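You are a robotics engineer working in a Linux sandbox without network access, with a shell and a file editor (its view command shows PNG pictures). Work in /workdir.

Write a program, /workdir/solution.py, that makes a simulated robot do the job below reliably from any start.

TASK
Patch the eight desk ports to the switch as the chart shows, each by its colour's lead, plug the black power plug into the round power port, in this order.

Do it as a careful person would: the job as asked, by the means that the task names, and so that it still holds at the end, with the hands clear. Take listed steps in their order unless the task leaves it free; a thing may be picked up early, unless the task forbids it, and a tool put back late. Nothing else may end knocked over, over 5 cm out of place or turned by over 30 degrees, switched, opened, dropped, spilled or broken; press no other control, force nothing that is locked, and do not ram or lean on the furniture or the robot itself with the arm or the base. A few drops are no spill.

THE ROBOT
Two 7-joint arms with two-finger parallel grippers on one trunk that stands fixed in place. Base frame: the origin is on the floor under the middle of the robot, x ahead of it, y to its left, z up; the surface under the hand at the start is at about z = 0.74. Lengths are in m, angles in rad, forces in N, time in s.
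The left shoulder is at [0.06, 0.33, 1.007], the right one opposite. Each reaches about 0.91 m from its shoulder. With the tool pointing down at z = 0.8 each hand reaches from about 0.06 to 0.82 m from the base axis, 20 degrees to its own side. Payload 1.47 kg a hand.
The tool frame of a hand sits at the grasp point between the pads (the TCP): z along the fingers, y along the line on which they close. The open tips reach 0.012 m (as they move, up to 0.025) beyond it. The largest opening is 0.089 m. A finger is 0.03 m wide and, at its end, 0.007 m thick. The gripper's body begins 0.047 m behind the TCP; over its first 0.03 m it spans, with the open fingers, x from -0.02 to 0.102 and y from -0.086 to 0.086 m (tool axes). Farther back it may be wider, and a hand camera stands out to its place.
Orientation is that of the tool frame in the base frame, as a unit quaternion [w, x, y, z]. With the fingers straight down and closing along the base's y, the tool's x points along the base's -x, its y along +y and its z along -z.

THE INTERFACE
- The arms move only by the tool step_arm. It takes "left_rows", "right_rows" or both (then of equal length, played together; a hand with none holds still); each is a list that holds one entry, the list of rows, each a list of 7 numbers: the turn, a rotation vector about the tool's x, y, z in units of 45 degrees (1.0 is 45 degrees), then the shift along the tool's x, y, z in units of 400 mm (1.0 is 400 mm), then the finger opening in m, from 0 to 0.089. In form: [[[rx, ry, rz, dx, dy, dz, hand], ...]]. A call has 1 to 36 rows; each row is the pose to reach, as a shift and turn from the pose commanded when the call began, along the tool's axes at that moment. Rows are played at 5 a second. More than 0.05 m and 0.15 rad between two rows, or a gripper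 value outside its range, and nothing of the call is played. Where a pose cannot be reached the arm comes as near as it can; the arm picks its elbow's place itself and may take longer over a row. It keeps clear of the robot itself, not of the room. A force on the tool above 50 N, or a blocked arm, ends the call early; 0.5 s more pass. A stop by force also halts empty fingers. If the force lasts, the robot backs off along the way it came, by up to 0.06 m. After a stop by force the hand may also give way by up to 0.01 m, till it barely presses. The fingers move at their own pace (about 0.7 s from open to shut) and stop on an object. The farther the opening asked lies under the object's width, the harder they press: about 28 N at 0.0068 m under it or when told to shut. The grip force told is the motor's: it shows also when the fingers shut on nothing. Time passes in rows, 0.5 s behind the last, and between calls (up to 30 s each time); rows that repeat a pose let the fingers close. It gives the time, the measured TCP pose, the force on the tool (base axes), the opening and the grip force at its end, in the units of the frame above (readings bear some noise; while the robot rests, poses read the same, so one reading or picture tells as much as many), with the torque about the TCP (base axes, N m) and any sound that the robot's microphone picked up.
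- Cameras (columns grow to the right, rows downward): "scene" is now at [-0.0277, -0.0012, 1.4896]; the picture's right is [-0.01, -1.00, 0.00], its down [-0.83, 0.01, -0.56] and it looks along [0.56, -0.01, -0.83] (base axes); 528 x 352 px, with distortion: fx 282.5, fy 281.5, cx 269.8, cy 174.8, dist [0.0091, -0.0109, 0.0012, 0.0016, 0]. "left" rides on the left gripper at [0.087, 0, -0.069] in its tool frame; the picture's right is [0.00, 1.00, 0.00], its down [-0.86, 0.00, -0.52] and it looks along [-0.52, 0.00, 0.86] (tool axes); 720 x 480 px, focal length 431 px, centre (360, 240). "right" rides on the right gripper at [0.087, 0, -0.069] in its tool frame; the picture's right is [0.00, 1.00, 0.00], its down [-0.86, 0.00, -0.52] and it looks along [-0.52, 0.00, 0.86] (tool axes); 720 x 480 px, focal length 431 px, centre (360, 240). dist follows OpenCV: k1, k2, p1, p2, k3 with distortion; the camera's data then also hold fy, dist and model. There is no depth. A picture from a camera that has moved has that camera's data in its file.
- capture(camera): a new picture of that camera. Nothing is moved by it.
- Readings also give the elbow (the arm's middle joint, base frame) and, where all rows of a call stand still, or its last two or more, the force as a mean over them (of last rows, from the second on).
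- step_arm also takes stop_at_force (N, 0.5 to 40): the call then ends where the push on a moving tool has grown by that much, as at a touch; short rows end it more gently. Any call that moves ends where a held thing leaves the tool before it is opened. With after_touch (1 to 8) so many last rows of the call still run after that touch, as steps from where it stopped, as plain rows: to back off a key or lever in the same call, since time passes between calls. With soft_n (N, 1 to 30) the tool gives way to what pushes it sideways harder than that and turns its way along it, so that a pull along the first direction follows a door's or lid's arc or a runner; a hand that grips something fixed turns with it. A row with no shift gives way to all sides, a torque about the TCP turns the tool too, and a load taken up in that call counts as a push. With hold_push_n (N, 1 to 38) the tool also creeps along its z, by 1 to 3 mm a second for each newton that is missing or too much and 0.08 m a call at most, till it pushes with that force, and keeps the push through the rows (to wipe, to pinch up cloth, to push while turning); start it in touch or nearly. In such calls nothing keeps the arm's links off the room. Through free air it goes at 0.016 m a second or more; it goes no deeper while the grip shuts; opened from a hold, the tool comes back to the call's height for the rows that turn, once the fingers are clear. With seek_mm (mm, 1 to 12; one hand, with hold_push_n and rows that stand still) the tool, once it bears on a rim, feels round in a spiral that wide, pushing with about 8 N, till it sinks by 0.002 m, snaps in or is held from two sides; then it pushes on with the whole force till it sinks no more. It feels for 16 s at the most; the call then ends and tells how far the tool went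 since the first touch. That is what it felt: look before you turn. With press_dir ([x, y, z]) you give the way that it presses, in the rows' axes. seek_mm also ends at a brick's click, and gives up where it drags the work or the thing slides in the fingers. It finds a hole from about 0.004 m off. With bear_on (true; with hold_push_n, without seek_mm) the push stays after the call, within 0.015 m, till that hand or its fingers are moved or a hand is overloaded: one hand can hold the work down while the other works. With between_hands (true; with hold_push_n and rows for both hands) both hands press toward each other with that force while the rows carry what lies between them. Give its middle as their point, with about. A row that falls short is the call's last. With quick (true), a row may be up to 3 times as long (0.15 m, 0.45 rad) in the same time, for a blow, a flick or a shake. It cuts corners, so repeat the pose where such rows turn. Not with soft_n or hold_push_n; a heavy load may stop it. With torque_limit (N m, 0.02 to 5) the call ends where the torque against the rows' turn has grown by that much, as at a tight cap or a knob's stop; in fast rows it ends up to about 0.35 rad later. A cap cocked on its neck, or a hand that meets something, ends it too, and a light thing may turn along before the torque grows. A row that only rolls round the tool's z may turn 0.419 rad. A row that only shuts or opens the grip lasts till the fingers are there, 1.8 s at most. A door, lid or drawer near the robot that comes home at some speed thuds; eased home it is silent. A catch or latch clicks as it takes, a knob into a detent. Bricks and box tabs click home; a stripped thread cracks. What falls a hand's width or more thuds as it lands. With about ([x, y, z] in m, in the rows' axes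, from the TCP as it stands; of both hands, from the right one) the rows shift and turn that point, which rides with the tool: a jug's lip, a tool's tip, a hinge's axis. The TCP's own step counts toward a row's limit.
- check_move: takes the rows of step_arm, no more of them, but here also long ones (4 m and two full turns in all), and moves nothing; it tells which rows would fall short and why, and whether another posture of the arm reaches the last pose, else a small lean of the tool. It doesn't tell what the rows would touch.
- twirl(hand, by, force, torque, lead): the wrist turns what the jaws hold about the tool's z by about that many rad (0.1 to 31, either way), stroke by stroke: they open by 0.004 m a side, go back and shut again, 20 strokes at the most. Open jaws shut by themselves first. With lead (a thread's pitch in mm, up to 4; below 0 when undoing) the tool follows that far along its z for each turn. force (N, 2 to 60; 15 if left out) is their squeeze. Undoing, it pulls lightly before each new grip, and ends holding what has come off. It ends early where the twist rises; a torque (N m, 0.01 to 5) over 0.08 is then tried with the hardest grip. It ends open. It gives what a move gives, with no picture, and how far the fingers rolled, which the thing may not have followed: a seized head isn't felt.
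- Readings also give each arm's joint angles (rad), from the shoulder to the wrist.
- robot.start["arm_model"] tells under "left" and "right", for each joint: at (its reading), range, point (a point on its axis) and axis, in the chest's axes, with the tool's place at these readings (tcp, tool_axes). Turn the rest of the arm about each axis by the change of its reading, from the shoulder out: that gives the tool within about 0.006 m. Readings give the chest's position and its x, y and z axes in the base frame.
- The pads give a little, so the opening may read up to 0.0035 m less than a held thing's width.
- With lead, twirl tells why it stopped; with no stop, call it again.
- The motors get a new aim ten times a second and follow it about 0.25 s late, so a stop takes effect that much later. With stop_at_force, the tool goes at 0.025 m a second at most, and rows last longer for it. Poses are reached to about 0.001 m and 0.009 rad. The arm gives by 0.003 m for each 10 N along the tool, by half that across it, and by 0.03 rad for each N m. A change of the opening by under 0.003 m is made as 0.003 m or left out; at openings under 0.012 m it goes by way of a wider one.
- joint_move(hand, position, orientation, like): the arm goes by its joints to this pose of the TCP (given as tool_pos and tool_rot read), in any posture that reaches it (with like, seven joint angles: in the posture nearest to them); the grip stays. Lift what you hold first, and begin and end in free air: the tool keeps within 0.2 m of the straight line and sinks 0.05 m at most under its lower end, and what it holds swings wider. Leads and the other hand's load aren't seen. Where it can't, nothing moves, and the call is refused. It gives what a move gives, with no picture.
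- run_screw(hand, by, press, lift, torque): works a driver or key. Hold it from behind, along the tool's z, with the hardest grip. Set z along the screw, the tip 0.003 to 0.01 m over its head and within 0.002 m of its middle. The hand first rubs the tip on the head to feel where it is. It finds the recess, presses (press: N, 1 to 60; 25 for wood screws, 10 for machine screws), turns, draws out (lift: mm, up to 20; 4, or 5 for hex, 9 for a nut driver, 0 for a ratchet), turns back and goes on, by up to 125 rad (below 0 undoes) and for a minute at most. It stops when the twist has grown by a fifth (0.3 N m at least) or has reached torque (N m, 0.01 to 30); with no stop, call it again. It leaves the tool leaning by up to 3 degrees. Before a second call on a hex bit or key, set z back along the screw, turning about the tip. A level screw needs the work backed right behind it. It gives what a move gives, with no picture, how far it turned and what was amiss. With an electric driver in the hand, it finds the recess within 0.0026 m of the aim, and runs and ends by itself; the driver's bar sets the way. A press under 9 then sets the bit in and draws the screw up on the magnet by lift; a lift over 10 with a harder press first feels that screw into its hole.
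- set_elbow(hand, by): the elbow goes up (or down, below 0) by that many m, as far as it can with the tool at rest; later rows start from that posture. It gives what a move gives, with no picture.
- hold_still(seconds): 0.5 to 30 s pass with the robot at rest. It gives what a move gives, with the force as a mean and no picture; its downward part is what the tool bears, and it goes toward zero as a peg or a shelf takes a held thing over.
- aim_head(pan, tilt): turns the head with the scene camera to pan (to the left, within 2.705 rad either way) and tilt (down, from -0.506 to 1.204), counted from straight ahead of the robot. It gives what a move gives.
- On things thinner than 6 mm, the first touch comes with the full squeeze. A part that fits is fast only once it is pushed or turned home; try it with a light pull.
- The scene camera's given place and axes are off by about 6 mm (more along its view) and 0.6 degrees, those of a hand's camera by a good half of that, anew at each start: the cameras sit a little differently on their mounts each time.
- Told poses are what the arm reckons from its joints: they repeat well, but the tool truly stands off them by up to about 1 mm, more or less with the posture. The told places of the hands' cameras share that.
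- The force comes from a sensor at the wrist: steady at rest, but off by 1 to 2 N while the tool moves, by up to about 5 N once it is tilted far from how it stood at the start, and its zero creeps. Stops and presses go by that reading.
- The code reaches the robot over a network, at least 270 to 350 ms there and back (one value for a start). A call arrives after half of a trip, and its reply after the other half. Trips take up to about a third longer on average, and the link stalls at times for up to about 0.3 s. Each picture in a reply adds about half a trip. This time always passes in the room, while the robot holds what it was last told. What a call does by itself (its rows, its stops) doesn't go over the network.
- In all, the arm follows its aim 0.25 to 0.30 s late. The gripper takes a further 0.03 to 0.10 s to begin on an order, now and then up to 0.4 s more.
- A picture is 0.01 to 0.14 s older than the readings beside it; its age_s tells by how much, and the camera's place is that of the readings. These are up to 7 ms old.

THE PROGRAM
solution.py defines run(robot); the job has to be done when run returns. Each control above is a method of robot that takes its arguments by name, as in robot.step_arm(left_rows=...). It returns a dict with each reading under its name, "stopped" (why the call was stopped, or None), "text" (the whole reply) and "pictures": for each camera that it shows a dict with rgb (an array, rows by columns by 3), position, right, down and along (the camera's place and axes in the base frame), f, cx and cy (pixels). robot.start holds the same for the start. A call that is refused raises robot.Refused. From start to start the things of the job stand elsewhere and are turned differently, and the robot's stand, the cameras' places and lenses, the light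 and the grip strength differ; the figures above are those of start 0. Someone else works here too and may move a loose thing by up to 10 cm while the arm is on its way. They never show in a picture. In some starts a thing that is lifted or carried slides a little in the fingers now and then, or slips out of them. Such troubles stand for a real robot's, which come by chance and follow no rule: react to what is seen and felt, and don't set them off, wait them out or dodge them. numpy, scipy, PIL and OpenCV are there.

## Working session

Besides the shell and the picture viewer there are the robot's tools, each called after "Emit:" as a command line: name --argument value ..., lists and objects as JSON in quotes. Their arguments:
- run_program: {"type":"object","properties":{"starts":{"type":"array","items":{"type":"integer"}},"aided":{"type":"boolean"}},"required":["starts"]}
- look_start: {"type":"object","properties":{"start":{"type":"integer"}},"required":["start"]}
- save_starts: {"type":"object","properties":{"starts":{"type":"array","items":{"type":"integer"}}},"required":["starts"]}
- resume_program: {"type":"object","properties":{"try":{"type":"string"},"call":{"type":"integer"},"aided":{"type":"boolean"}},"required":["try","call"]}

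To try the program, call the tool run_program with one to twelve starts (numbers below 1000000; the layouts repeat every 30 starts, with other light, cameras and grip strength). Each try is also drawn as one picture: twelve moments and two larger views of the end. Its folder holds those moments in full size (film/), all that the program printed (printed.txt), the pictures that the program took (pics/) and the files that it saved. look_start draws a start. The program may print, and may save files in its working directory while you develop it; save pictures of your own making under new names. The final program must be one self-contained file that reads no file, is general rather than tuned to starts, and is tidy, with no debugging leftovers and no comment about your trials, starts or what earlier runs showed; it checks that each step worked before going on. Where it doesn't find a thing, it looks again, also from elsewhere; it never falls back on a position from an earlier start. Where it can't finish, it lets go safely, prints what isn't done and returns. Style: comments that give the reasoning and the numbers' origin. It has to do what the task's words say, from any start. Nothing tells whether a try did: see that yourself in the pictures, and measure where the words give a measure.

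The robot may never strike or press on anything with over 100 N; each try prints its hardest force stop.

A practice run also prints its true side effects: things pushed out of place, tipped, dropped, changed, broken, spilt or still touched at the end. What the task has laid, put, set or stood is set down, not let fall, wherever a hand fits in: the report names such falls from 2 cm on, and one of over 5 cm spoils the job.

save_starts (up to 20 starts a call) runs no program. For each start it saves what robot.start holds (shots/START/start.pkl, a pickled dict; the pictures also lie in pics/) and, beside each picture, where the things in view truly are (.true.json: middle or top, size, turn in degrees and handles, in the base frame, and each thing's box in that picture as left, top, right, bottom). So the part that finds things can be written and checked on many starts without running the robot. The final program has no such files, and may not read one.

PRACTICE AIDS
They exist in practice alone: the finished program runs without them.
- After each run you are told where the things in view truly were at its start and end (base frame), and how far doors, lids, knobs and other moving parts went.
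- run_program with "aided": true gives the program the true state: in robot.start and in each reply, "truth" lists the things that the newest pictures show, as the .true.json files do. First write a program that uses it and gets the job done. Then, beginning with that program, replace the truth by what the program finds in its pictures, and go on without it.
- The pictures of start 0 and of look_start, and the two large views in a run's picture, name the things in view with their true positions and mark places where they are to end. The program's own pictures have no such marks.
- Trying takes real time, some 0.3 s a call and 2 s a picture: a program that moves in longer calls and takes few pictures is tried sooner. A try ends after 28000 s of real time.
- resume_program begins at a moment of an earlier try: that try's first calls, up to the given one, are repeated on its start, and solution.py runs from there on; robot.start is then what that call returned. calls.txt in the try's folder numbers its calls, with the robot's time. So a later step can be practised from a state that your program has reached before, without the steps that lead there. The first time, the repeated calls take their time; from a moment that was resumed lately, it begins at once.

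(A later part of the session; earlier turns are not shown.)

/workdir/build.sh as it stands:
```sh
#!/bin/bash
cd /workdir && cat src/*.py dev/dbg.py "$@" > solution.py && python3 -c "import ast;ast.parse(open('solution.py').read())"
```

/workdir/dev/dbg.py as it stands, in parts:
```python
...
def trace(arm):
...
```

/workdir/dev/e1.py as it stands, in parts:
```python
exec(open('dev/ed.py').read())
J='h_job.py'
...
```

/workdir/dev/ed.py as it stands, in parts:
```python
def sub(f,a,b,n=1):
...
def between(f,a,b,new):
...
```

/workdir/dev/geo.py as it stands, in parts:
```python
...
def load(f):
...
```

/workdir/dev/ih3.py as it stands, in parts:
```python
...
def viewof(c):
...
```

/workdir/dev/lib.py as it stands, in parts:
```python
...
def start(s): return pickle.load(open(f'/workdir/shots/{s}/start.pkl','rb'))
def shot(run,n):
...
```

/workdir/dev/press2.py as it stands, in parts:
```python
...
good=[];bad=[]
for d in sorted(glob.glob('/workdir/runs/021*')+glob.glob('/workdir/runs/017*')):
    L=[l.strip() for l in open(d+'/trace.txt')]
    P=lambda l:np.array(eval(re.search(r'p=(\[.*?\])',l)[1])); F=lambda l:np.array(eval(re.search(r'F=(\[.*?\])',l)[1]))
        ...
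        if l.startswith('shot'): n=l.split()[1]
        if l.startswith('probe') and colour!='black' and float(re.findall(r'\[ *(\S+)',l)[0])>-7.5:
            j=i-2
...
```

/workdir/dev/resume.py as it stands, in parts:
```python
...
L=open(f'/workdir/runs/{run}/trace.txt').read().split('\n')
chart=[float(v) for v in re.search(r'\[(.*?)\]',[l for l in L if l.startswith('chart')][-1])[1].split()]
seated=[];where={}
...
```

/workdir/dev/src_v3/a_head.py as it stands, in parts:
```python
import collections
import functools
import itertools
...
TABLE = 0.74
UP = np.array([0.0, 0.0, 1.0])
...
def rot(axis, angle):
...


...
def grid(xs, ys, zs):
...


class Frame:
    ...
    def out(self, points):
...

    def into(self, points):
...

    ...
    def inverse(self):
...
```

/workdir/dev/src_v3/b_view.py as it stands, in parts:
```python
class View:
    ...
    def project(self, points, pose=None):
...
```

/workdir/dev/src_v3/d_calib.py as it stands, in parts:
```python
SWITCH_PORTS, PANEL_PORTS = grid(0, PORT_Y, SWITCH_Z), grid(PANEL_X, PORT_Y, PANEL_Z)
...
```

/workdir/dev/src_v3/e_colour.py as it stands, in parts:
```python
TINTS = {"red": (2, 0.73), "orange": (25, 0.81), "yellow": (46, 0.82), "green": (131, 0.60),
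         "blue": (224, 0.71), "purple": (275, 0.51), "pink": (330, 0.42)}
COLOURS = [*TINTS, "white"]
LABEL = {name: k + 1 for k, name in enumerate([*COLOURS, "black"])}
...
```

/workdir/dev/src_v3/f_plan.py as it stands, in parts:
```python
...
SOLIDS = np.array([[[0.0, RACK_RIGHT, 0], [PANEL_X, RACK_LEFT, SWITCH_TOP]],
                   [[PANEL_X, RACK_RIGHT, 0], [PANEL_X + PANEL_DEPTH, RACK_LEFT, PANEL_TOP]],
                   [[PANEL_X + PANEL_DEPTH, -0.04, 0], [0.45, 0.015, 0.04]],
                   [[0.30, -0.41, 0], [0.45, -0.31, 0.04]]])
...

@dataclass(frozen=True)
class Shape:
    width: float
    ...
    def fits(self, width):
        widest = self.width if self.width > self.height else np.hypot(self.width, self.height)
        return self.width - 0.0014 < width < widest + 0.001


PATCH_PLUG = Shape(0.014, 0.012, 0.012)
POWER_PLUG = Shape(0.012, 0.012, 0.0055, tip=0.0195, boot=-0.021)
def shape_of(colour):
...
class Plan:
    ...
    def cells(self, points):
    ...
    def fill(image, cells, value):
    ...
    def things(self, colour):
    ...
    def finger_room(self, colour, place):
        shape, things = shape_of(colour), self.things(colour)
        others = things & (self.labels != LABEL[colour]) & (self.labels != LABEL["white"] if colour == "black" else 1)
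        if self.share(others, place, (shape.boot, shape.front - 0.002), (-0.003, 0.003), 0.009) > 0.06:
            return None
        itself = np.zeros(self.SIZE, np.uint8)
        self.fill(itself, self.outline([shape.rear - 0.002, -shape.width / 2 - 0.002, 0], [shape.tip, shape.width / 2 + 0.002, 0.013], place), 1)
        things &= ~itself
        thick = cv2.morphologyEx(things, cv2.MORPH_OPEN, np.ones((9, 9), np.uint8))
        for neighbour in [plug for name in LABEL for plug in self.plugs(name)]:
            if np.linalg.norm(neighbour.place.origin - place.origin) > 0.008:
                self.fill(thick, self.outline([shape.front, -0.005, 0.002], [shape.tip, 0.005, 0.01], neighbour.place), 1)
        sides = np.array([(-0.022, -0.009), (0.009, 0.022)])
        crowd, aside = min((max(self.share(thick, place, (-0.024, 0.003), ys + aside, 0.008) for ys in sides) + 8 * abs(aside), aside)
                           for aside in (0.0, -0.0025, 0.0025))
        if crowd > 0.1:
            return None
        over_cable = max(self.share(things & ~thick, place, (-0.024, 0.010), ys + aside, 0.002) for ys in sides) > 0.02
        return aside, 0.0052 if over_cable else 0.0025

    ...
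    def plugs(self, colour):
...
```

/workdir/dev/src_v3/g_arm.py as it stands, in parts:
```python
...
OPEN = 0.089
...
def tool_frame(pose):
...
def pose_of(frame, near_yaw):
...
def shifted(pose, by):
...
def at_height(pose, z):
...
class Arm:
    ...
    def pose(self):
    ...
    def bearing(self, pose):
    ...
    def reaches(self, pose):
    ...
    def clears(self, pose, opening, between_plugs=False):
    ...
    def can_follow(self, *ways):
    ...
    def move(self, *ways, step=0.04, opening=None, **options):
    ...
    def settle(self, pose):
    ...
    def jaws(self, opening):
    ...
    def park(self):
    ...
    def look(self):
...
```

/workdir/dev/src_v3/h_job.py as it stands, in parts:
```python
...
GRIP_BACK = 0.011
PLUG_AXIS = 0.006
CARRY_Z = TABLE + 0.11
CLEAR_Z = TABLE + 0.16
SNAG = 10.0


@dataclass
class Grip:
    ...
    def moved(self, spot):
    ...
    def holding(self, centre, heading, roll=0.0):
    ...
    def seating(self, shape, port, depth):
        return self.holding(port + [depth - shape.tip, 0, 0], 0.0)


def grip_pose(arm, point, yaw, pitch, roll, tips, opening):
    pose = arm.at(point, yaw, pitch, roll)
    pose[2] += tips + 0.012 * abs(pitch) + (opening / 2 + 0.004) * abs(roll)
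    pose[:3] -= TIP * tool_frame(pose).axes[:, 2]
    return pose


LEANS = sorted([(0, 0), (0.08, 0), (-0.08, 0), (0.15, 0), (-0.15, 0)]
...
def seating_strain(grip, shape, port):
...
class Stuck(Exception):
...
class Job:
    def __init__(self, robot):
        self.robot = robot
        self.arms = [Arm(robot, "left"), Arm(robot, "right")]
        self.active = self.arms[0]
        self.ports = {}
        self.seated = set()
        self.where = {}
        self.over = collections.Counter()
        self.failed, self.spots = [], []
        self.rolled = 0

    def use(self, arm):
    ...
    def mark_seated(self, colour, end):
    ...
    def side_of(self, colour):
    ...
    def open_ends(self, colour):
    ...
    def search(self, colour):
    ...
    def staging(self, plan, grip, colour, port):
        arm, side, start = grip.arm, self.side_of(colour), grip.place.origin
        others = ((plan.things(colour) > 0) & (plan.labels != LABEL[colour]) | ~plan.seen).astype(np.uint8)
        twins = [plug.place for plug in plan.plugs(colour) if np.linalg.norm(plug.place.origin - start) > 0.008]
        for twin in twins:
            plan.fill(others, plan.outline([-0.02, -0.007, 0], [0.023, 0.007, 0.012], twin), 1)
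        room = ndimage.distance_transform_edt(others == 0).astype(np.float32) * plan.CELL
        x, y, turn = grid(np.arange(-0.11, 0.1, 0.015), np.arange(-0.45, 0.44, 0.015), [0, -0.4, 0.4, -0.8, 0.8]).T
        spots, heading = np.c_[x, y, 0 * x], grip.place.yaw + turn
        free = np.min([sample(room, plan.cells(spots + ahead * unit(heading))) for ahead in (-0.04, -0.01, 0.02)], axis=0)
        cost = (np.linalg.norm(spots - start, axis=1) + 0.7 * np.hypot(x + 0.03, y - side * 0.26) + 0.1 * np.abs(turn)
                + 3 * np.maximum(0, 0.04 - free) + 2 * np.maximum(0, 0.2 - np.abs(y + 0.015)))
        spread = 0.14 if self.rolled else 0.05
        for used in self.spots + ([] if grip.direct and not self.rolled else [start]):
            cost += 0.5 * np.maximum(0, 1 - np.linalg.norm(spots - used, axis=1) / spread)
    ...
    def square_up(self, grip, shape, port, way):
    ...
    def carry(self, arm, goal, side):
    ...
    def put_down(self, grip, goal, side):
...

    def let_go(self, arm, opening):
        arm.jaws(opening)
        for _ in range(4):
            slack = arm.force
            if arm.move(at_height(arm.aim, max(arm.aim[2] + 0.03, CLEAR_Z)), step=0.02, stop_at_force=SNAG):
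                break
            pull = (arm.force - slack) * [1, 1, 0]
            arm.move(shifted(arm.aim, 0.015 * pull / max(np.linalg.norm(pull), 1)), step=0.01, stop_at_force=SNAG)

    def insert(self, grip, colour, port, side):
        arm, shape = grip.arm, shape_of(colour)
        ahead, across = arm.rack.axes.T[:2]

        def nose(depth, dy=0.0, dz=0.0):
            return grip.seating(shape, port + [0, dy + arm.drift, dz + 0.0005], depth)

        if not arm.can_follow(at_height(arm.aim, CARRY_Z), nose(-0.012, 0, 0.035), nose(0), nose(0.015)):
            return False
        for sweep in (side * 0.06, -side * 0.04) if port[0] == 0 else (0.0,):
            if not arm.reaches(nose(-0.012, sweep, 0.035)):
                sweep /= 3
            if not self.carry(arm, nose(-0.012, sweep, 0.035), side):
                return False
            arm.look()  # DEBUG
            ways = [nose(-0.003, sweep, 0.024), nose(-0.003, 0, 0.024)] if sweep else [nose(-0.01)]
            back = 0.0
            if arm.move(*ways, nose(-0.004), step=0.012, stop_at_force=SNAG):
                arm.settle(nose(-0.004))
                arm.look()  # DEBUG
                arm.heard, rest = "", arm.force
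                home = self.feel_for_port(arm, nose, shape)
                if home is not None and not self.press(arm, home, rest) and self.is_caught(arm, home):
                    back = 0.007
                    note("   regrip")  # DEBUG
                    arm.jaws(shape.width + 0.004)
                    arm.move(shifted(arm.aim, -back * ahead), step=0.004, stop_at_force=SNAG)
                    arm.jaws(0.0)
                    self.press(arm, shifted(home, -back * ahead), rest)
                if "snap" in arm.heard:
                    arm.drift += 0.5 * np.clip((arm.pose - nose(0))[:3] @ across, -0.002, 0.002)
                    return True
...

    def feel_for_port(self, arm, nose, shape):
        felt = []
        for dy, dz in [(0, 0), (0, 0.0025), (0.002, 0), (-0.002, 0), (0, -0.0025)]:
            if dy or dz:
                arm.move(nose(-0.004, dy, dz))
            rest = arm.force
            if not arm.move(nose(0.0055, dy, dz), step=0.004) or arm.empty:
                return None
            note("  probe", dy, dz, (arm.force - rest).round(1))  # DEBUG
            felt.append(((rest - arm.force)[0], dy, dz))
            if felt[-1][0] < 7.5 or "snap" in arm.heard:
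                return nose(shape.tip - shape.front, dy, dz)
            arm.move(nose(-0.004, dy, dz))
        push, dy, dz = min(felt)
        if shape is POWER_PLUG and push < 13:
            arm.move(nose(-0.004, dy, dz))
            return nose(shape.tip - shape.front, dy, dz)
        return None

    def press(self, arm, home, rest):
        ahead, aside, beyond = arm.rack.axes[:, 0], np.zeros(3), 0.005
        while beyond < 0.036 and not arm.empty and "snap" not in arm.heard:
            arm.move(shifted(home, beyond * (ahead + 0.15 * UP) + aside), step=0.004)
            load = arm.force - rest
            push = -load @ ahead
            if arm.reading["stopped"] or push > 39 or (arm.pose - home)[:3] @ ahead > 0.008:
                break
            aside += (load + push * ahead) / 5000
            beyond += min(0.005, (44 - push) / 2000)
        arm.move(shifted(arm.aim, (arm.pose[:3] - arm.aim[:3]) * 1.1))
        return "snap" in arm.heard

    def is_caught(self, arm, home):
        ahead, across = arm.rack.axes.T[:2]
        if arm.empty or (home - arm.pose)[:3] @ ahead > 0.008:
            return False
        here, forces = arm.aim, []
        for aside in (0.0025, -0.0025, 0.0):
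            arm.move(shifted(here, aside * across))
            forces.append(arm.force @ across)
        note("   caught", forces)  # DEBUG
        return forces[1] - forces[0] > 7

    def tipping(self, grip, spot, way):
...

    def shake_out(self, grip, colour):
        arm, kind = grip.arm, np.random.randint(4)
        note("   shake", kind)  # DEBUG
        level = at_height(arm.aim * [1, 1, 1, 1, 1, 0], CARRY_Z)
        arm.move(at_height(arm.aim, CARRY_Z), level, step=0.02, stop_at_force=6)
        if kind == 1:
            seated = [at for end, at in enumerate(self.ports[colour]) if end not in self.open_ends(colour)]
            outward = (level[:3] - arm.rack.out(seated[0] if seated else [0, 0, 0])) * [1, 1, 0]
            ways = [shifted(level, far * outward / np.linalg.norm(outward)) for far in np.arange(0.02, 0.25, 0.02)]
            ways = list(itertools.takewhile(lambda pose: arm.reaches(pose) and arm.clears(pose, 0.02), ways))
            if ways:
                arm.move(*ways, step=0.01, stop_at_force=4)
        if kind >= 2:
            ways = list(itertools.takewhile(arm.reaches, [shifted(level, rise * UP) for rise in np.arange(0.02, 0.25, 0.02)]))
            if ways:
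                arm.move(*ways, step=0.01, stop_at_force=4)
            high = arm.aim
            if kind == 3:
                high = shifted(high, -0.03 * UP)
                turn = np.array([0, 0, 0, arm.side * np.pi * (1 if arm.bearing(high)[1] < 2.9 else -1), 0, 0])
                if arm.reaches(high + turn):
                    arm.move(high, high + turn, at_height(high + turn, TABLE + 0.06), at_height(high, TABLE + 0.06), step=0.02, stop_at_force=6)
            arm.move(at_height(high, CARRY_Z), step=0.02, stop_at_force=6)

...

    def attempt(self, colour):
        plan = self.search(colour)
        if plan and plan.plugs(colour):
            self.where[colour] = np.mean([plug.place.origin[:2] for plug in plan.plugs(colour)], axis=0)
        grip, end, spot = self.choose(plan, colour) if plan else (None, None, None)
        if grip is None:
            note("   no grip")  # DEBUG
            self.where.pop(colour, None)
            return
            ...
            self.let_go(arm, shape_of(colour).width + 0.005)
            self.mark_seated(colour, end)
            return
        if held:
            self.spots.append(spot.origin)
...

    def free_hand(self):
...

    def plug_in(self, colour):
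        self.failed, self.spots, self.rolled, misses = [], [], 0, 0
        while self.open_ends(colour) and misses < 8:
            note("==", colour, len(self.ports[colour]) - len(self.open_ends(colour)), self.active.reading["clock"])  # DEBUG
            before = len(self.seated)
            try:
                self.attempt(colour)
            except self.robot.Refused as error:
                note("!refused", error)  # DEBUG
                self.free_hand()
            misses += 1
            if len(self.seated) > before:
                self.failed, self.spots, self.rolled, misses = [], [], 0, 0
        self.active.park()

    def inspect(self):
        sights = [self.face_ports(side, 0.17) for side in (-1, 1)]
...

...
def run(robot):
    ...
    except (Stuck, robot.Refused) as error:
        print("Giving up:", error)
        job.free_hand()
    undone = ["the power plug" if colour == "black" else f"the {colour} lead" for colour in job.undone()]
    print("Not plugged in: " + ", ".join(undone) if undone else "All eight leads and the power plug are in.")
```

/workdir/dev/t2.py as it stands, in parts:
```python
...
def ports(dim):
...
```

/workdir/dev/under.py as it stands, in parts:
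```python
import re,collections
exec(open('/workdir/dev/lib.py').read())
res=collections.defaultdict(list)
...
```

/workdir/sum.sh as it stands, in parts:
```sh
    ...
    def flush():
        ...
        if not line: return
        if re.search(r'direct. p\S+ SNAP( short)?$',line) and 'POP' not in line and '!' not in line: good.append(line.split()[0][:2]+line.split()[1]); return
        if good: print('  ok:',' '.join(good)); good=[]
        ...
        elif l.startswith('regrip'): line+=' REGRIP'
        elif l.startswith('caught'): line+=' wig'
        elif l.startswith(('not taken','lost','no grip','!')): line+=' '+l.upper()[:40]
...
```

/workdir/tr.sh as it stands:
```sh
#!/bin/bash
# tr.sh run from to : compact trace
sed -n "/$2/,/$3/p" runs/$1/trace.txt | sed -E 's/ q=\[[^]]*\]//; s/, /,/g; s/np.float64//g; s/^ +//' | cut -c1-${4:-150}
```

```bash
cd /workdir && cat >> dev/press2.py <<'E'
print('borderline successes')
for r,n,c,s in good:
    if any((x[0]>18 and x[1]<8.2) or np.hypot(x[2],x[3])>2.7 for x in s[1:-1]): print(r,n,c,' | '.join('%.0f d%.1f y%.1f z%.1f'%tuple(x[:4]) for x in s))
E
python3 dev/press2.py | sed -n '/borderline/,$p'; sed "s/colour!='black'/colour=='black'/" dev/press2.py > /tmp/p3.py; python3 /tmp/p3.py | head -24;  python3 - <<'E'
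import pickle,numpy as np
C=pickle.load(open('/workdir/dev/inhand.pkl','rb'))
for b in (0,1): print(np.unique([c['width'] for c in C if c['snap'] and (c['colour']=='black')==b],return_counts=True))
E
```

```text
borderline successes
_start71 54 purple 7 d2.8 y0.7 z0.6 | 20 d7.9 y1.0 z0.1 | 22 d11.0 y1.1 z0.1
_start71 68 green 3 d4.5 y-1.1 z0.4 | 25 d8.2 y-1.9 z0.2 | 19 d13.5 y-1.5 z-1.8 | 24 d16.5 y-1.4 z-1.8
_start74 59 white 7 d2.2 y-0.3 z0.2 | 19 d7.5 y-0.5 z0.6 | 20 d10.8 y0.0 z0.5
_start79 91 purple 6 d1.7 y0.4 z-1.3 | 18 d7.4 y0.4 z-1.0 | 18 d10.2 y0.4 z-0.6
_start81 62 pink 7 d2.2 y1.2 z-0.3 | 19 d8.1 y1.2 z-0.1 | 19 d11.3 y1.3 z0.1
_start83 55 pink 5 d1.1 y1.4 z-2.0 | 22 d5.3 y2.0 z-1.7 | 21 d9.9 y2.0 z-1.7
start103 46 blue 2 d4.3 y-0.2 z-0.5 | 25 d6.0 y-0.4 z-0.6 | 17 d12.8 y-0.9 z-0.2 | 22 d16.0 y-0.6 z-0.3
start104 74 red 4 d4.1 y-0.2 z-0.4 | 27 d9.0 y-0.2 z-3.0 | 26 d9.8 y-0.4 z-2.8 | 20 d15.1 y-0.2 z-2.6
start108 70 green 7 d2.6 y0.0 z-0.7 | 20 d8.1 y-0.4 z-0.5 | 18 d11.9 y-0.4 z-0.9
start109 88 red 6 d2.7 y0.4 z0.3 | 30 d5.0 y0.3 z-1.1 | 11 d16.5 y0.3 z0.3
start111 86 purple 7 d2.1 y1.1 z0.2 | 19 d8.0 y1.4 z0.3 | 19 d11.6 y1.4 z0.5
start116 111 purple 6 d1.6 y0.0 z-0.2 | 18 d6.6 y0.1 z-0.3 | 20 d9.6 y0.0 z0.1
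start117 83 purple 6 d2.9 y0.8 z-1.3 | 20 d7.4 y0.9 z-0.7 | 20 d11.1 y0.8 z-0.3
_start59 50 red 5 d3.7 y-0.7 z-0.4 | 25 d7.6 y-0.7 z-0.5 | 16 d15.1 y-0.6 z-2.0
_start59 113 orange 4 d1.5 y-0.2 z-3.1 | 26 d3.3 y0.0 z-2.9 | 32 d4.2 y0.5 z-2.5 | 25 d11.5 y-0.4 z-2.1 | 26 d15.0 y-0.1 z-1.9 | 32 d16.7 y-0.1 z-1.9
21 24
step 0 21 (before snap) push,depth,dy,dz,Fz
[[ 2.2  2.2  2.6  4.3  6.2  6.8  7. ]
 [-0.5  0.5  2.2  3.1  4.4  4.5  4.5]
 [-0.9 -0.9 -0.7 -0.1  0.5  0.8  1. ]
 [-0.8 -0.8 -0.8 -0.3  0.1  0.2  0.2]
 [-3.3 -2.5 -0.6  0.8  2.   2.6  2.7]]
step 1 19 (before snap) push,depth,dy,dz,Fz
[[ 8.7  9.4 11.4 15.1 17.7 18.  18. ]
 [ 2.3  3.3  5.7  6.6  8.9 10.1 10.3]
 [-1.  -1.  -0.7  0.   0.7  1.3  1.6]
 [-1.3 -1.1 -0.6 -0.2  0.2  0.4  0.4]
 [-4.4 -2.4  2.5  4.6  6.4  7.2  7.6]]
step 2 6 (before snap) push,depth,dy,dz,Fz
[[15.2 15.3 15.9 20.4 21.6 21.9 22. ]
 [ 6.8  6.8  6.9  8.9 10.4 10.5 10.5]
 [-0.8 -0.8 -0.8 -0.4  0.3  0.5  0.6]
 [-0.7 -0.7 -0.6 -0.1  0.3  0.6  0.6]
 [ 1.9  2.   2.2  4.4  5.1  5.2  5.2]]
_start78 87 black -0 d5.4 y0.0 z0.3 | 5 d11.8 y-0.3 z-0.6 | 10 d13.5 y-0.3 z-0.7 | 18 d14.0 y-0.5 z-0.5
_start78 89 black 0 d5.8 y-0.8 z0.4 | 6 d12.2 y-0.8 z-0.4 | 11 d13.9 y-0.8 z-0.4 | 19 d14.4 y-0.8 z-0.2
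_start78 93 black 0 d5.6 y0.2 z0.2 | 10 d9.7 y0.2 z1.2 | 16 d10.5 y0.1 z1.4 | 24 d11.4 y-0.1 z1.1
_start78 102 black 0 d5.8 y-1.0 z0.7 | 4 d11.5 y-1.5 z0.3 | 10 d12.6 y-1.7 z0.5 | 17 d13.1 y-1.6 z0.6
_start78 104 black 0 d6.0 y-0.2 z0.6 | 4 d12.8 y-0.9 z0.8 | 10 d13.3 y-0.8 z1.0 | 17 d13.6 y-0.6 z0.8
(array([0.0134, 0.0135, 0.0136, 0.0137, 0.0143]), array([ 77, 110, 154, 159,   1]))
(array([0.0119, 0.012 , 0.0121, 0.0122, 0.0125]), array([ 6, 11,  3,  6,  1]))
```

```bash
cd /workdir && cat > dev/e2.py <<'E'
exec(open('dev/ed.py').read())
F,G,H='src/f_plan.py','src/g_arm.py','src/h_job.py'
sub(F,"""        widest = self.width if self.width > self.height else np.hypot(self.width, self.height)
        return self.width - 0.0014 < width < widest + 0.001
""","""        widest = self.width if self.width > self.height else np.hypot(self.width, self.height)
        return self.width - 0.00075 < width < widest + 0.0008
""")
sub(F,"""@dataclass
class Sighting:""","""PIVOT = np.array([-0.0045, 0, 0.001])
EDGES_FROM_BEHIND = np.array([[-0.0125, 0, -0.0055], [0.0095, 0, 0.0055], [0.023, 0, 0.004]])
EDGES_FROM_AHEAD = np.array([[-0.0125, 0, 0.0055], [0.0105, 0, 0.004], [0.0235, 0, 0.0035], [0.0235, 0, -0.004]])


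def slip_in_hand(view, plug, colour):
    slips = grid(np.arange(-0.012, 0.0081, 0.00025), np.arange(-0.003, 0.0031, 0.001), np.arange(-0.7, 0.71, 0.025))
    turns = Rotation.from_euler("y", -slips[:, 2:]).as_matrix()
    origins = PIVOT - turns @ PIVOT + np.insert(slips[:, :2], 1, 0, axis=1)
    edges = EDGES_FROM_AHEAD if plug.into(view.pose.origin)[0] > 0 else EDGES_FROM_BEHIND
    rows = view.project(plug.out(edges @ turns.transpose(0, 2, 1) + origins[:, None]))[..., 1]
    columns = view.project(plug.out(grid(0, np.linspace(-0.0055, 0.0055, 23), 0)))[:, 0]
    strip = cv2.GaussianBlur(view.rgb, (0, 0), 0.9)[:, np.round(columns).astype(int)]
    step = np.percentile(np.linalg.norm(np.gradient(np.log(strip + 8), axis=0), axis=2), 40, axis=1)
    score = np.interp(rows, np.arange(len(strip)), step / (step + 0.03)).mean(1) - np.abs(slips) @ [15, 25, 0.1]
    if colour in TINTS:
        hue, saturation, _ = cv2.split(cv2.cvtColor(strip, cv2.COLOR_RGB2HSV))
        own = (np.abs((hue - TINTS[colour][0] + 180) % 360 - 180) < 25) & (saturation > 0.4 * TINTS[colour][1])
        total = np.cumsum(np.clip((own.mean(1) - 0.7) / 0.2, 0, 1))
        body = np.sort(rows[:, :2])
        inside, around = (np.ptp(np.interp(body + [-margin, margin], np.arange(len(strip)) + 0.5, total), axis=1) for margin in (0, 25))
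        score += inside / (around + np.ptp(body, axis=1) - inside) - 1
    best, square = score.argmax(), (np.abs(slips) < [0.0031, 0.0011, 0.11]).all(1)
    note("   slip", (slips[best] * [1000, 1000, 1]).round(2), "%.2f %.2f" % (score[best], score[best] - score[square].max()))  # DEBUG
    return Frame(origins[best], turns[best]) if score[best] > 0.45 else None, score[best] - score[square].max()


@dataclass
class Sighting:""")
sub(H,"""        return self.holding(port + [depth - shape.tip, 0, 0], 0.0)
""","""        return self.holding(port + [depth - shape.tip, 0, 0], 0.0)

    @property
    def in_tool(self):
        return tool_frame(self.holding(np.zeros(3), 0.0)).inverse() * self.arm.rack

    def allow_for(self, slip):
        lying = self.arm.rack * self.place * Frame.level(0, 0, PLUG_AXIS, 0)
        self.pose = pose_of(lying * (self.in_tool * slip).inverse(), self.pose[3])
""")
between(H,"    def let_go(self","    def feel_for_port",'''    def let_go(self, arm, opening):
        arm.jaws(opening)
        for count in range(12):
            slack = arm.force
            clear = at_height(arm.aim, max(arm.aim[2] + 0.03, CLEAR_Z))
            if arm.move(clear, step=0.02, stop_at_force=SNAG * (1 + count // 4)):
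                return
            pull = (arm.force - slack) * [1, 1, 0]
            arm.move(shifted(arm.aim, 0.02 * pull / max(np.linalg.norm(pull), 1)), step=0.01, stop_at_force=SNAG)
            other = arm.aim + [0, 0, 0, 0.8 * (-1) ** (count // 2), 0, 0] if count % 2 else arm.aim
            wide = (0.045, 0.0, OPEN)[count % 3]
            if count > 1 and arm.reaches(other) and arm.clears(other, wide):
                note("   !unhook", count)  # DEBUG
                arm.move(other, opening=wide, stop_at_force=SNAG)
        raise Stuck(f"the {arm.name} hand is caught in a lead")

    def poise(self, grip, colour, port, sweep, side, keen):
        arm, shape = grip.arm, shape_of(colour)
        for _ in range(3):
            hover = grip.seating(shape, port + [0, sweep, 0.035], -0.012)
            if not arm.can_follow(at_height(arm.aim, max(arm.aim[2], CARRY_Z)), hover, grip.seating(shape, port, 0), grip.seating(shape, port, 0.015)):
                return False
            if not self.carry(arm, hover, side):
                return False
            if shape is POWER_PLUG:
                return True
            slip, evidence = slip_in_hand(arm.look(), arm.frame * grip.in_tool, colour)
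            if slip is None:
                return False
            if evidence < (0.03 if keen else 0.1):
                return True
            grip.allow_for(slip)
            keen = False
            note("   !allow", grip.pose.round(3))  # DEBUG
            if seating_strain(grip, shape, port) is None:
                return False
        return False

    def insert(self, grip, colour, port, side):
        arm, shape = grip.arm, shape_of(colour)
        ahead, across = arm.rack.axes.T[:2]

        def nose(depth, dy=0.0, dz=0.0):
            return grip.seating(shape, port + [0, dy + arm.drift, dz + 0.0005], depth)

        for retry, sweep in enumerate((side * 0.06, -side * 0.04) if port[0] == 0 else (0.0, 0.0)):
            if not arm.reaches(nose(-0.012, sweep, 0.035)):
                sweep /= 3
            if not self.poise(grip, colour, port, sweep, side, keen=retry > 0):
                return False
            ways = [nose(-0.003, sweep, 0.024), nose(-0.003, 0, 0.024)] if sweep else [nose(-0.01)]
            back = 0.0
            if arm.move(*ways, nose(-0.004), step=0.012, stop_at_force=SNAG):
                arm.settle(nose(-0.004))
                arm.look()  # DEBUG
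                arm.heard, rest = "", arm.force
                home = self.feel_for_port(arm, nose, shape)
                if home is not None and not self.press(arm, home, rest) and self.is_caught(arm, home):
                    back = 0.007
                    note("   regrip")  # DEBUG
                    arm.jaws(shape.width + 0.004)
                    arm.move(shifted(arm.aim, -back * ahead), step=0.004, stop_at_force=SNAG)
                    arm.jaws(0.0)
                    self.press(arm, shifted(home, -back * ahead), rest)
                if "snap" in arm.heard:
                    arm.drift += 0.5 * np.clip((arm.pose - nose(0))[:3] @ across, -0.002, 0.002)
                    return True
                arm.move(shifted(arm.aim, (nose(-0.004 - back) - arm.aim)[:3] @ ahead * ahead), step=0.004)
            if arm.empty:
                break
            away = shifted(arm.aim, (nose(-0.012 - back) - arm.aim)[:3] @ ahead * ahead)
            arm.move(away, at_height(away, nose(0, 0, 0.035)[2]), step=0.012, stop_at_force=2 * SNAG)
            if back:
                break
        return False

''')
sub(H,"""            if arm.reading["stopped"] or push > 39 or (arm.pose - home)[:3] @ ahead > 0.008:
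""","""            past, *off_axis = (arm.pose - home)[:3] @ arm.rack.axes
            if arm.reading["stopped"] or push > 39 or past > 0.005 or np.hypot(*off_axis) > 0.0038:
""")
sub(H,"""        if arm.empty or (home - arm.pose)[:3] @ ahead > 0.008:
""","""        if arm.empty or np.linalg.norm((home - arm.pose)[:3]) > 0.008:
""")
sub(H,"""        ahead, across = arm.rack.axes.T[:2]
        if arm.empty or np""","""        across = arm.rack.axes[:, 1]
        if arm.empty or np""")
between(H,"    def shake_out(self","    def attempt(self",'''    def shake_out(self, arm, twirl):
        note("   shake", int(twirl))  # DEBUG
        level = at_height(arm.aim * [1, 1, 1, 1, 1, 0], CARRY_Z)
        rising = list(itertools.takewhile(arm.reaches, [shifted(level, rise * UP) for rise in np.arange(0.02, 0.25, 0.02)]))
        if arm.move(at_height(arm.aim, CARRY_Z), level, step=0.02, stop_at_force=6) and rising:
            arm.move(*rising, step=0.01, stop_at_force=4)
            high = shifted(arm.aim, -0.03 * UP)
            turned = high + [0, 0, 0, arm.side * np.pi * (1 if arm.bearing(high)[1] < 2.9 else -1), 0, 0]
            if twirl and arm.reaches(turned):
                arm.move(high, turned, at_height(turned, CARRY_Z), at_height(high, CARRY_Z), step=0.02, stop_at_force=6)
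            arm.move(at_height(high, CARRY_Z), step=0.02, stop_at_force=6)

    def use_plug(self, grip, colour, end, spot):
        arm, port, shape, side = grip.arm, self.ports[colour][end], shape_of(colour), self.side_of(colour)
        note("   width", arm.width, "" if shape.fits(arm.width) else "!odd")  # DEBUG
        way = (-1) ** self.rolled
        if colour != "black" and not shape.fits(arm.width):
            grip = self.square_up(grip, shape, port, way)
        if arm.empty:
            return False
        if colour != "black" and not shape.fits(arm.width):
            self.rolled += 1
            self.shake_out(arm, twirl=self.rolled % 3 == 0)
            self.put_down(grip, self.tipping(grip, spot, way), side)
            return False
        if grip.direct and shape.fits(arm.width):
            if self.insert(grip, colour, port, side):
                return True
            self.balked += 1
            if self.balked > 1 and colour != "black" and not arm.empty:
                if self.carry(arm, at_height(grip.moved(spot), CARRY_Z), side):
                    self.shake_out(arm, twirl=False)
        self.put_down(grip, grip.moved(spot), side)
        note("   lost" * arm.empty)  # DEBUG
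        return False

''')
sub(H,"        self.failed, self.spots = [], []\n        self.rolled = 0\n","        self.afresh()\n\n    def afresh(self):\n        self.failed, self.spots = [], []\n        self.rolled = self.balked = self.misses = 0\n")
between(H,"    def plug_in(self","    def inspect(self",'''    def plug_in(self, colour):
        self.afresh()
        while self.open_ends(colour) and self.misses < 8:
            note("==", colour, len(self.ports[colour]) - len(self.open_ends(colour)), self.active.reading["clock"])  # DEBUG
            if self.active.reading["clock"] > TIME_LIMIT:
                raise Stuck("it is taking too long")
            self.misses += 1
            try:
                self.attempt(colour)
            except self.robot.Refused as error:
                note("!refused", error)  # DEBUG
                self.free_hand()
        self.active.park()

''')
sub(H,"""            self.mark_seated(colour, end)
            return""","""            self.mark_seated(colour, end)
            self.afresh()
            return""")
sub(H,"SNAG = 10.0\n","SNAG = 10.0\nTIME_LIMIT = 6000\n")
sub(H,"""        room = ndimage.distance""","""        for name in COLOURS:
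            if not self.open_ends(name):
                middle = plan.cells(np.mean(self.ports[name], axis=0) * [1, 1, 0])
                loop = np.argwhere(plan.things(colour) & (plan.labels == LABEL[name]))[:, ::-1]
                plan.fill(others, np.vstack([middle, loop[np.linalg.norm(loop - middle, axis=1) < 0.24 / plan.CELL]]), 1)
        room = ndimage.distance""")
sub(H,"""        print("Giving up:", error)
        job.free_hand()
""","""        print("Giving up:", error)
        with contextlib.suppress(Stuck, robot.Refused):
            job.free_hand()
""")
sub('src/a_head.py',"import functools","import contextlib\nimport functools")
E
cat dev/ed.py; python3 dev/e2.py && ./build.sh && python3 -c "import solution" && cat > dev/ih7.py <<'E'
exec(open('/workdir/dev/ih3.py').read().split("if __"+"name__")[0])
note=lambda *a:print(*a)
for k in (68,404,476,490,591,10,11):
    c=C[k]; t=time.time(); slip_in_hand(viewof(c),Frame(*c['plug']),c['colour'])
print(time.time()-t)
class R: start=start(0)
arm=Arm(R,'left'); arm.rack=Frame.level(0.5,0.1,TABLE,0.01)
for half in (0,1):
    place=Frame.level(-0.05,0.2,0,0.4); g=Grip(arm,grip_pose(arm,place.out([-GRIP_BACK,0,0]),0.4+np.pi*half,0.08,0,0.0025,0.02),place,0.02)
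    a=g.in_tool; p0=g.pose.copy(); s=Frame([0.001,0,0.002],rot('y',-0.3)); g.allow_for(s); b=g.in_tool
    print(p0,g.pose,np.abs((a*s).origin-b.origin).max(),np.abs((a*s).axes-b.axes).max())
E
python3 dev/ih7.py
```

```text
def sub(f,a,b,n=1):
    f='/workdir/src/'+f; s=open(f).read(); assert a in s,(f,a); open(f,'w').write(s.replace(a,b) if n==0 else s.replace(a,b,n))
def between(f,a,b,new):
    f='/workdir/src/'+f; s=open(f).read(); i=s.index(a); j=s.index(b,i+1) if b else len(s); open(f,'w').write(s[:i]+new+s[j:])Traceback (most recent call last):
  File "/workdir/dev/e2.py", line 3, in <module>
    sub(F,"""        widest = self.width if self.width > self.height else np.hypot(self.width, self.height)
    ~~~^^^^^^^^^^^^^^^^^^^^^^^^^^^^^^^^^^^^^^^^^^^^^^^^^^^^^^^^^^^^^^^^^^^^^^^^^^^^^^^^^^^^^^^^^^^^^^^^^^^^
            return self.width - 0.0014 < width < widest + 0.001
            ^^^^^^^^^^^^^^^^^^^^^^^^^^^^^^^^^^^^^^^^^^^^^^^^^^^
    ""","""        widest = self.width if self.width > self.height else np.hypot(self.width, self.height)
    ^^^^^^^^^^^^^^^^^^^^^^^^^^^^^^^^^^^^^^^^^^^^^^^^^^^^^^^^^^^^^^^^^^^^^^^^^^^^^^^^^^^^^^^^^^^^^^^^^^^^^
            return self.width - 0.00075 < width < widest + 0.0008
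            ^^^^^^^^^^^^^^^^^^^^^^^^^^^^^^^^^^^^^^^^^^^^^^^^^^^^^
    """)
    ^^^^
  File "<string>", line 2, in sub
FileNotFoundError: [Errno 2] No such file or directory: '/workdir/src/src/f_plan.py'
python3.13: can't open file '/workdir/dev/ih7.py': [Errno 2] No such file or directory
```

```bash
cd /workdir && sed -i "s#'src/#'#g" dev/e2.py && python3 dev/e2.py && ./build.sh && python3 -c "import solution"; cat > dev/ih7.py <<'E'
exec(open('/workdir/dev/ih3.py').read().split("if __"+"name__")[0])
note=lambda *a:print(*a)
for k in (68,404,476,490,591,10,11):
    c=C[k]; t=time.time(); slip_in_hand(viewof(c),Frame(*c['plug']),c['colour'])
print(time.time()-t)
class R: start=start(0)
arm=Arm(R,'left'); arm.rack=Frame.level(0.5,0.1,TABLE,0.01)
for half in (0,1):
    place=Frame.level(-0.05,0.2,0,0.4); g=Grip(arm,grip_pose(arm,place.out([-GRIP_BACK,0,0]),0.4+np.pi*half,0.08,0,0.0025,0.02),place,0.02)
    a=g.in_tool; p0=g.pose.copy(); s=Frame([0.001,0,0.002],rot('y',-0.3)); g.allow_for(s); b=g.in_tool
    print(p0,g.pose,np.abs((a*s).origin-b.origin).max(),np.abs((a*s).axes-b.axes).max())
    for port in (SWITCH_PORTS[2],PANEL_PORTS[2]):
        ok=[]
        for th in np.arange(-0.6,0.61,0.1):
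            g=Grip(arm,grip_pose(arm,place.out([-GRIP_BACK,0,0]),0.4+np.pi*half,0,0,0.0025,0.02),place,0.02); R_=rot('y',-th); g.allow_for(Frame(PIVOT-R_@PIVOT,R_))
            if seating_strain(g,PATCH_PLUG,port) is not None: ok.append(round(float(th),1))
        print(half,port,ok)
E
python3 dev/ih7.py; ./tr.sh 021_start116 "shot 76" "shot 81" 110 | grep -v "^$" | sed -E 's/stopped in row ([0-9]+).*/STOP \1/' | tail -22
```

```text
   slip [-1.75 -1.   -0.27] 0.59 0.14
   slip [ 0.    3.   -0.22] 0.71 0.15
   slip [1.   1.   0.28] 0.51 0.14
   slip [3.   0.   0.45] 0.53 0.41
   slip [8.   0.   0.48] 0.34 0.28
   slip [-3.75  0.    0.08] 0.67 0.01
   slip [-4.25  0.    0.13] 0.61 0.05
0.037537574768066406
[0.4361 0.2943 0.7679 0.41   0.08   0.    ] [ 0.4412  0.2965  0.7691  0.41   -0.22   -0.    ] 5.204170427930421e-17 2.498001805406602e-16
0 [0.    0.045 0.032] [-0.6, -0.5, -0.4, -0.3, -0.2, -0.1, -0.0, 0.1, 0.2, 0.3]
0 [0.105 0.045 0.085] [-0.6, -0.5, -0.4, -0.3, -0.2, -0.1, -0.0, 0.1]
[0.4397 0.2959 0.7679 3.5516 0.08   0.    ] [0.4446 0.298  0.768  3.5516 0.38   0.    ] 2.42861286636753e-17 2.220446049250313e-16
1 [0.    0.045 0.032] [-0.6, -0.5, -0.4, -0.3, -0.2, -0.1, -0.0, 0.1]
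1 [0.105 0.045 0.085] [-0.6, -0.5, -0.4, -0.3, -0.2]
l t=912.8 p=[-0.1162,0.2313,0.2198,0.074,0.0061,0.0038] miss=0.4/0.006 F=[-1.1,0.8,-0.1] w=0.0889  
shot 77
l t=916.3 p=[0.0522,0.2575,0.2188,0.2385,-0.0037,0.0025] miss=1.4/0.007 F=[-1.1,0.7,-0.1] w=0.0889  
shot 78
plug [0.009 0.279 0.   ] -0.71 0.67 (0.0,0.0052)
grip left [0.402 0.301 0.769 2.424 0.    0.   ] cost 3.55   outer
spot [0.025 0.33  0.   ] -0.71
l t=922.0 p=[-0.0001,0.2857,0.1301,2.4285,-0.0,0.0] miss=1.0/0.004 F=[-0.8,1.2,0.2] w=0.0889  
shot 79
plug [0.006 0.279 0.   ] -0.77 0.68 (0.0,0.0052)
l t=924.9 p=[-0.0021,0.2855,0.1301,2.3728,-0.0019,-0.0008] miss=1.3/0.009 F=[-0.7,0.8,-0.1] w=0.0223  
l t=929.1 p=[-0.0023,0.2851,0.0458,2.3728,-0.0019,-0.0008] miss=1.6/0.009 F=[-0.8,1.2,-0.3] w=0.0223  
l t=930.1 p=[-0.0013,0.2871,0.0456,2.3646,-0.0018,-0.0008] miss=0.7/0.002 F=[-0.9,0.9,-0.2] w=0.0223  
l t=932.0 p=[-0.0014,0.2873,0.0373,2.3646,-0.0018,-0.0008] miss=7.6/0.002 F=[-1.0,0.9,0.6] w=0.0223  stopped i
not taken
l t=933.0 p=[-0.0016,0.2872,0.0373,2.3646,-0.0018,-0.0008] miss=0.2/0.000 F=[-1.1,0.8,0.3] w=0.0223  
l t=938.8 p=[-0.0015,0.2871,0.1608,2.3646,-0.0018,-0.0008] miss=0.5/0.000 F=[-0.9,0.5,-0.2] w=0.0223  
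== red 0 938.8
l t=943.4 p=[-0.0392,0.2674,0.2196,0.2405,-0.0017,0.0022] miss=0.8/0.005 F=[-0.7,0.9,-0.2] w=0.0889  
shot 80
l t=946.2 p=[-0.1161,0.231,0.2196,0.068,-0.0042,-0.0059] miss=0.5/0.006 F=[-0.9,0.9,0.0] w=0.0889  
shot 81
```

```bash
cd /workdir && python3 sh2.py 4 0.52 116:76 78 79 87 104:38 39 41 80 109:43 44 46 47
```

```text
(no output)
```

View /workdir/v/a.png

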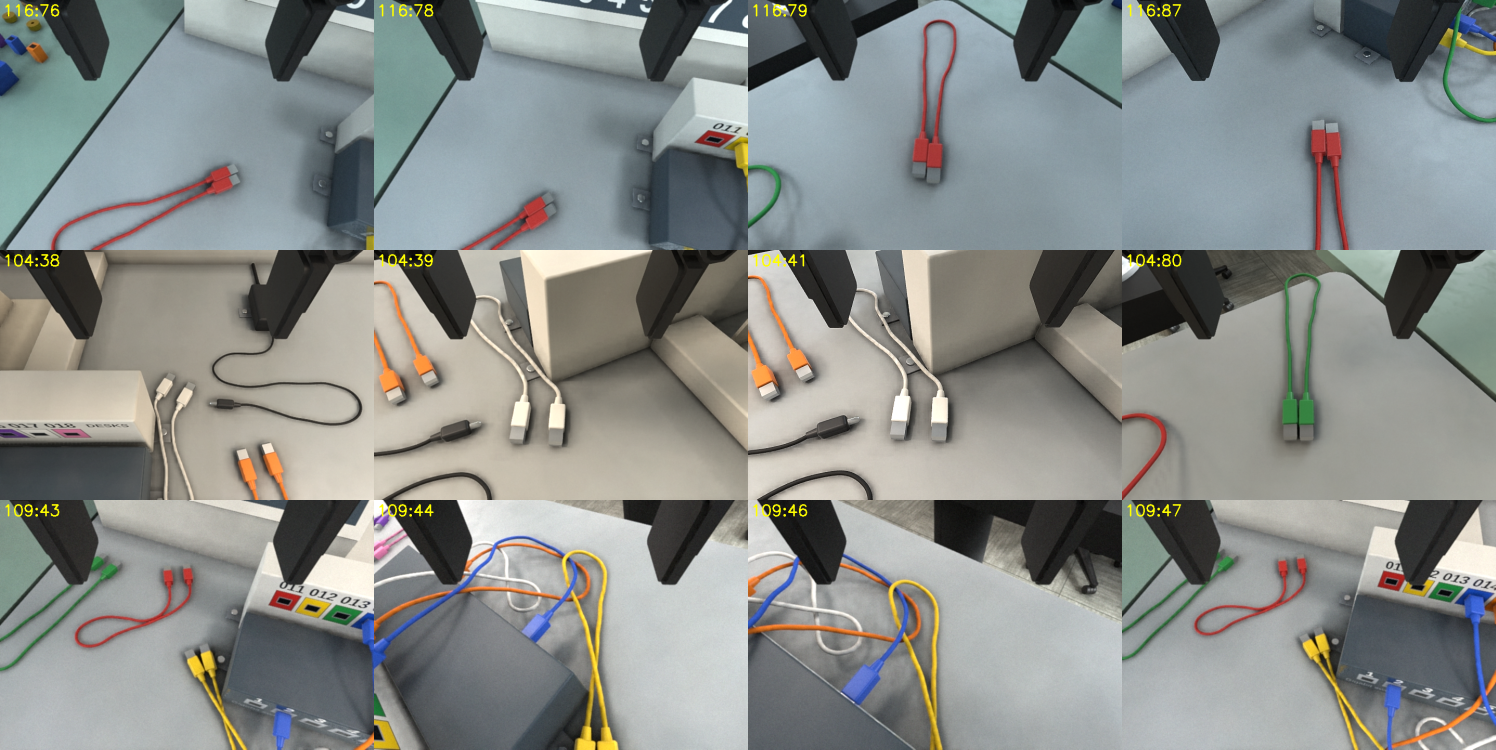

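```bash
cd /workdir && python3 - <<'E'
exec(open('dev/ed.py').read())
sub('f_plan.py',"""        things &= ~itself
        thick = cv2.morphologyEx(things, cv2.MORPH_OPEN, np.ones((9, 9), np.uint8))
""","""        thick = cv2.morphologyEx(things, cv2.MORPH_OPEN, np.ones((9, 9), np.uint8)) & ~itself
        things &= ~itself
""")
E
cat > dev/room.py <<'E'
import re,collections
exec(open('/workdir/dev/lib.py').read())
res=collections.Counter()
for d in sorted(glob.glob('/workdir/runs/021*')):
    run=d.split('/')[-1]
    for b in open(d+'/trace.txt').read().split('\n==')[1:]:
        colour=b.split()[0]; L=[l.strip() for l in b.split('\n')]
        g=[l for l in L if l.startswith('grip')]
        if not g or 'cable' in g[0]: continue
        i=L.index(g[0]); ok='not taken' not in b
        xy=np.array([float(v) for v in re.search(r'\[(.*?)\]',g[0])[1].split()][:2])
        before=[int(l.split()[1]) for l in L[:i] if l.startswith('shot')]; after=[int(l.split()[1]) for l in L[i:] if l.startswith('shot')]
        out=[]
        for ks in (before,after[:1]):
            r=None
            for k in ks:
                s=shot(run,k); plan=Plan(s['view'],s['frame'],SOLIDS)
                P=[p for p in plan.plugs(colour) if np.linalg.norm(s['frame'].out(p.place.origin)[:2]-xy)<0.02]
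                if P: r=(plan.finger_room(colour,P[0].place) is not None, round(P[0].score,2)); break
            out.append(r)
        key=(ok,*[None if r is None else r[0] for r in out]); res[key]+=1
        if key!=(True,True,True): print(run[9:],after[:1],colour,ok,out)
print(res)
E
python3 dev/room.py
```

```text
104 [20] yellow False [(True, 0.87), (True, 0.68)]
104 [39] white False [(True, 0.79), (True, 0.81)]
104 [41] white False [(True, 0.77), (True, 0.79)]
104 [58] orange False [(True, 0.78), (False, 0.79)]
104 [80] green False [(False, 0.68), (False, 0.68)]
109 [44] yellow False [None, None]
109 [115] yellow False [(True, 0.77), None]
109 [117] yellow False [(True, 0.73), None]
109 [121] yellow False [(True, 0.75), None]
116 [79] red False [(False, 0.67), (False, 0.68)]
116 [83] red False [(False, 0.66), (False, 0.69)]
116 [87] red False [(False, 0.66), (False, 0.69)]
116 [91] red False [(False, 0.67), (False, 0.67)]
116 [95] red False [(False, 0.66), (False, 0.68)]
59 [109] orange False [(True, 0.82), None]
59 [118] orange False [(True, 0.68), None]
Counter({(True, True, True): 240, (False, False, False): 6, (False, True, None): 5, (False, True, True): 3, (False, True, False): 1, (False, None, None): 1})
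```

```bash
cd /workdir && sed -i "s/        elif l.startswith('caught'): line+=' wig'/        elif l.startswith('caught'): line+=' wig'\n        elif l.startswith('slip') and (float(l.split()[-1])>=0.1 or float(l.split()[-2])<=0.45): line+=' SLIP'+re.sub(r' +',' ',l[5:])/" sum.sh && sed -i "s/if line.startswith/XX/; s/'POP' not in line and/'POP' not in line and 'SLIP' not in line and/" sum.sh && ./build.sh && python3 -c "import solution" && cp -r src dev/src_v4
```

```text
(no output)
```

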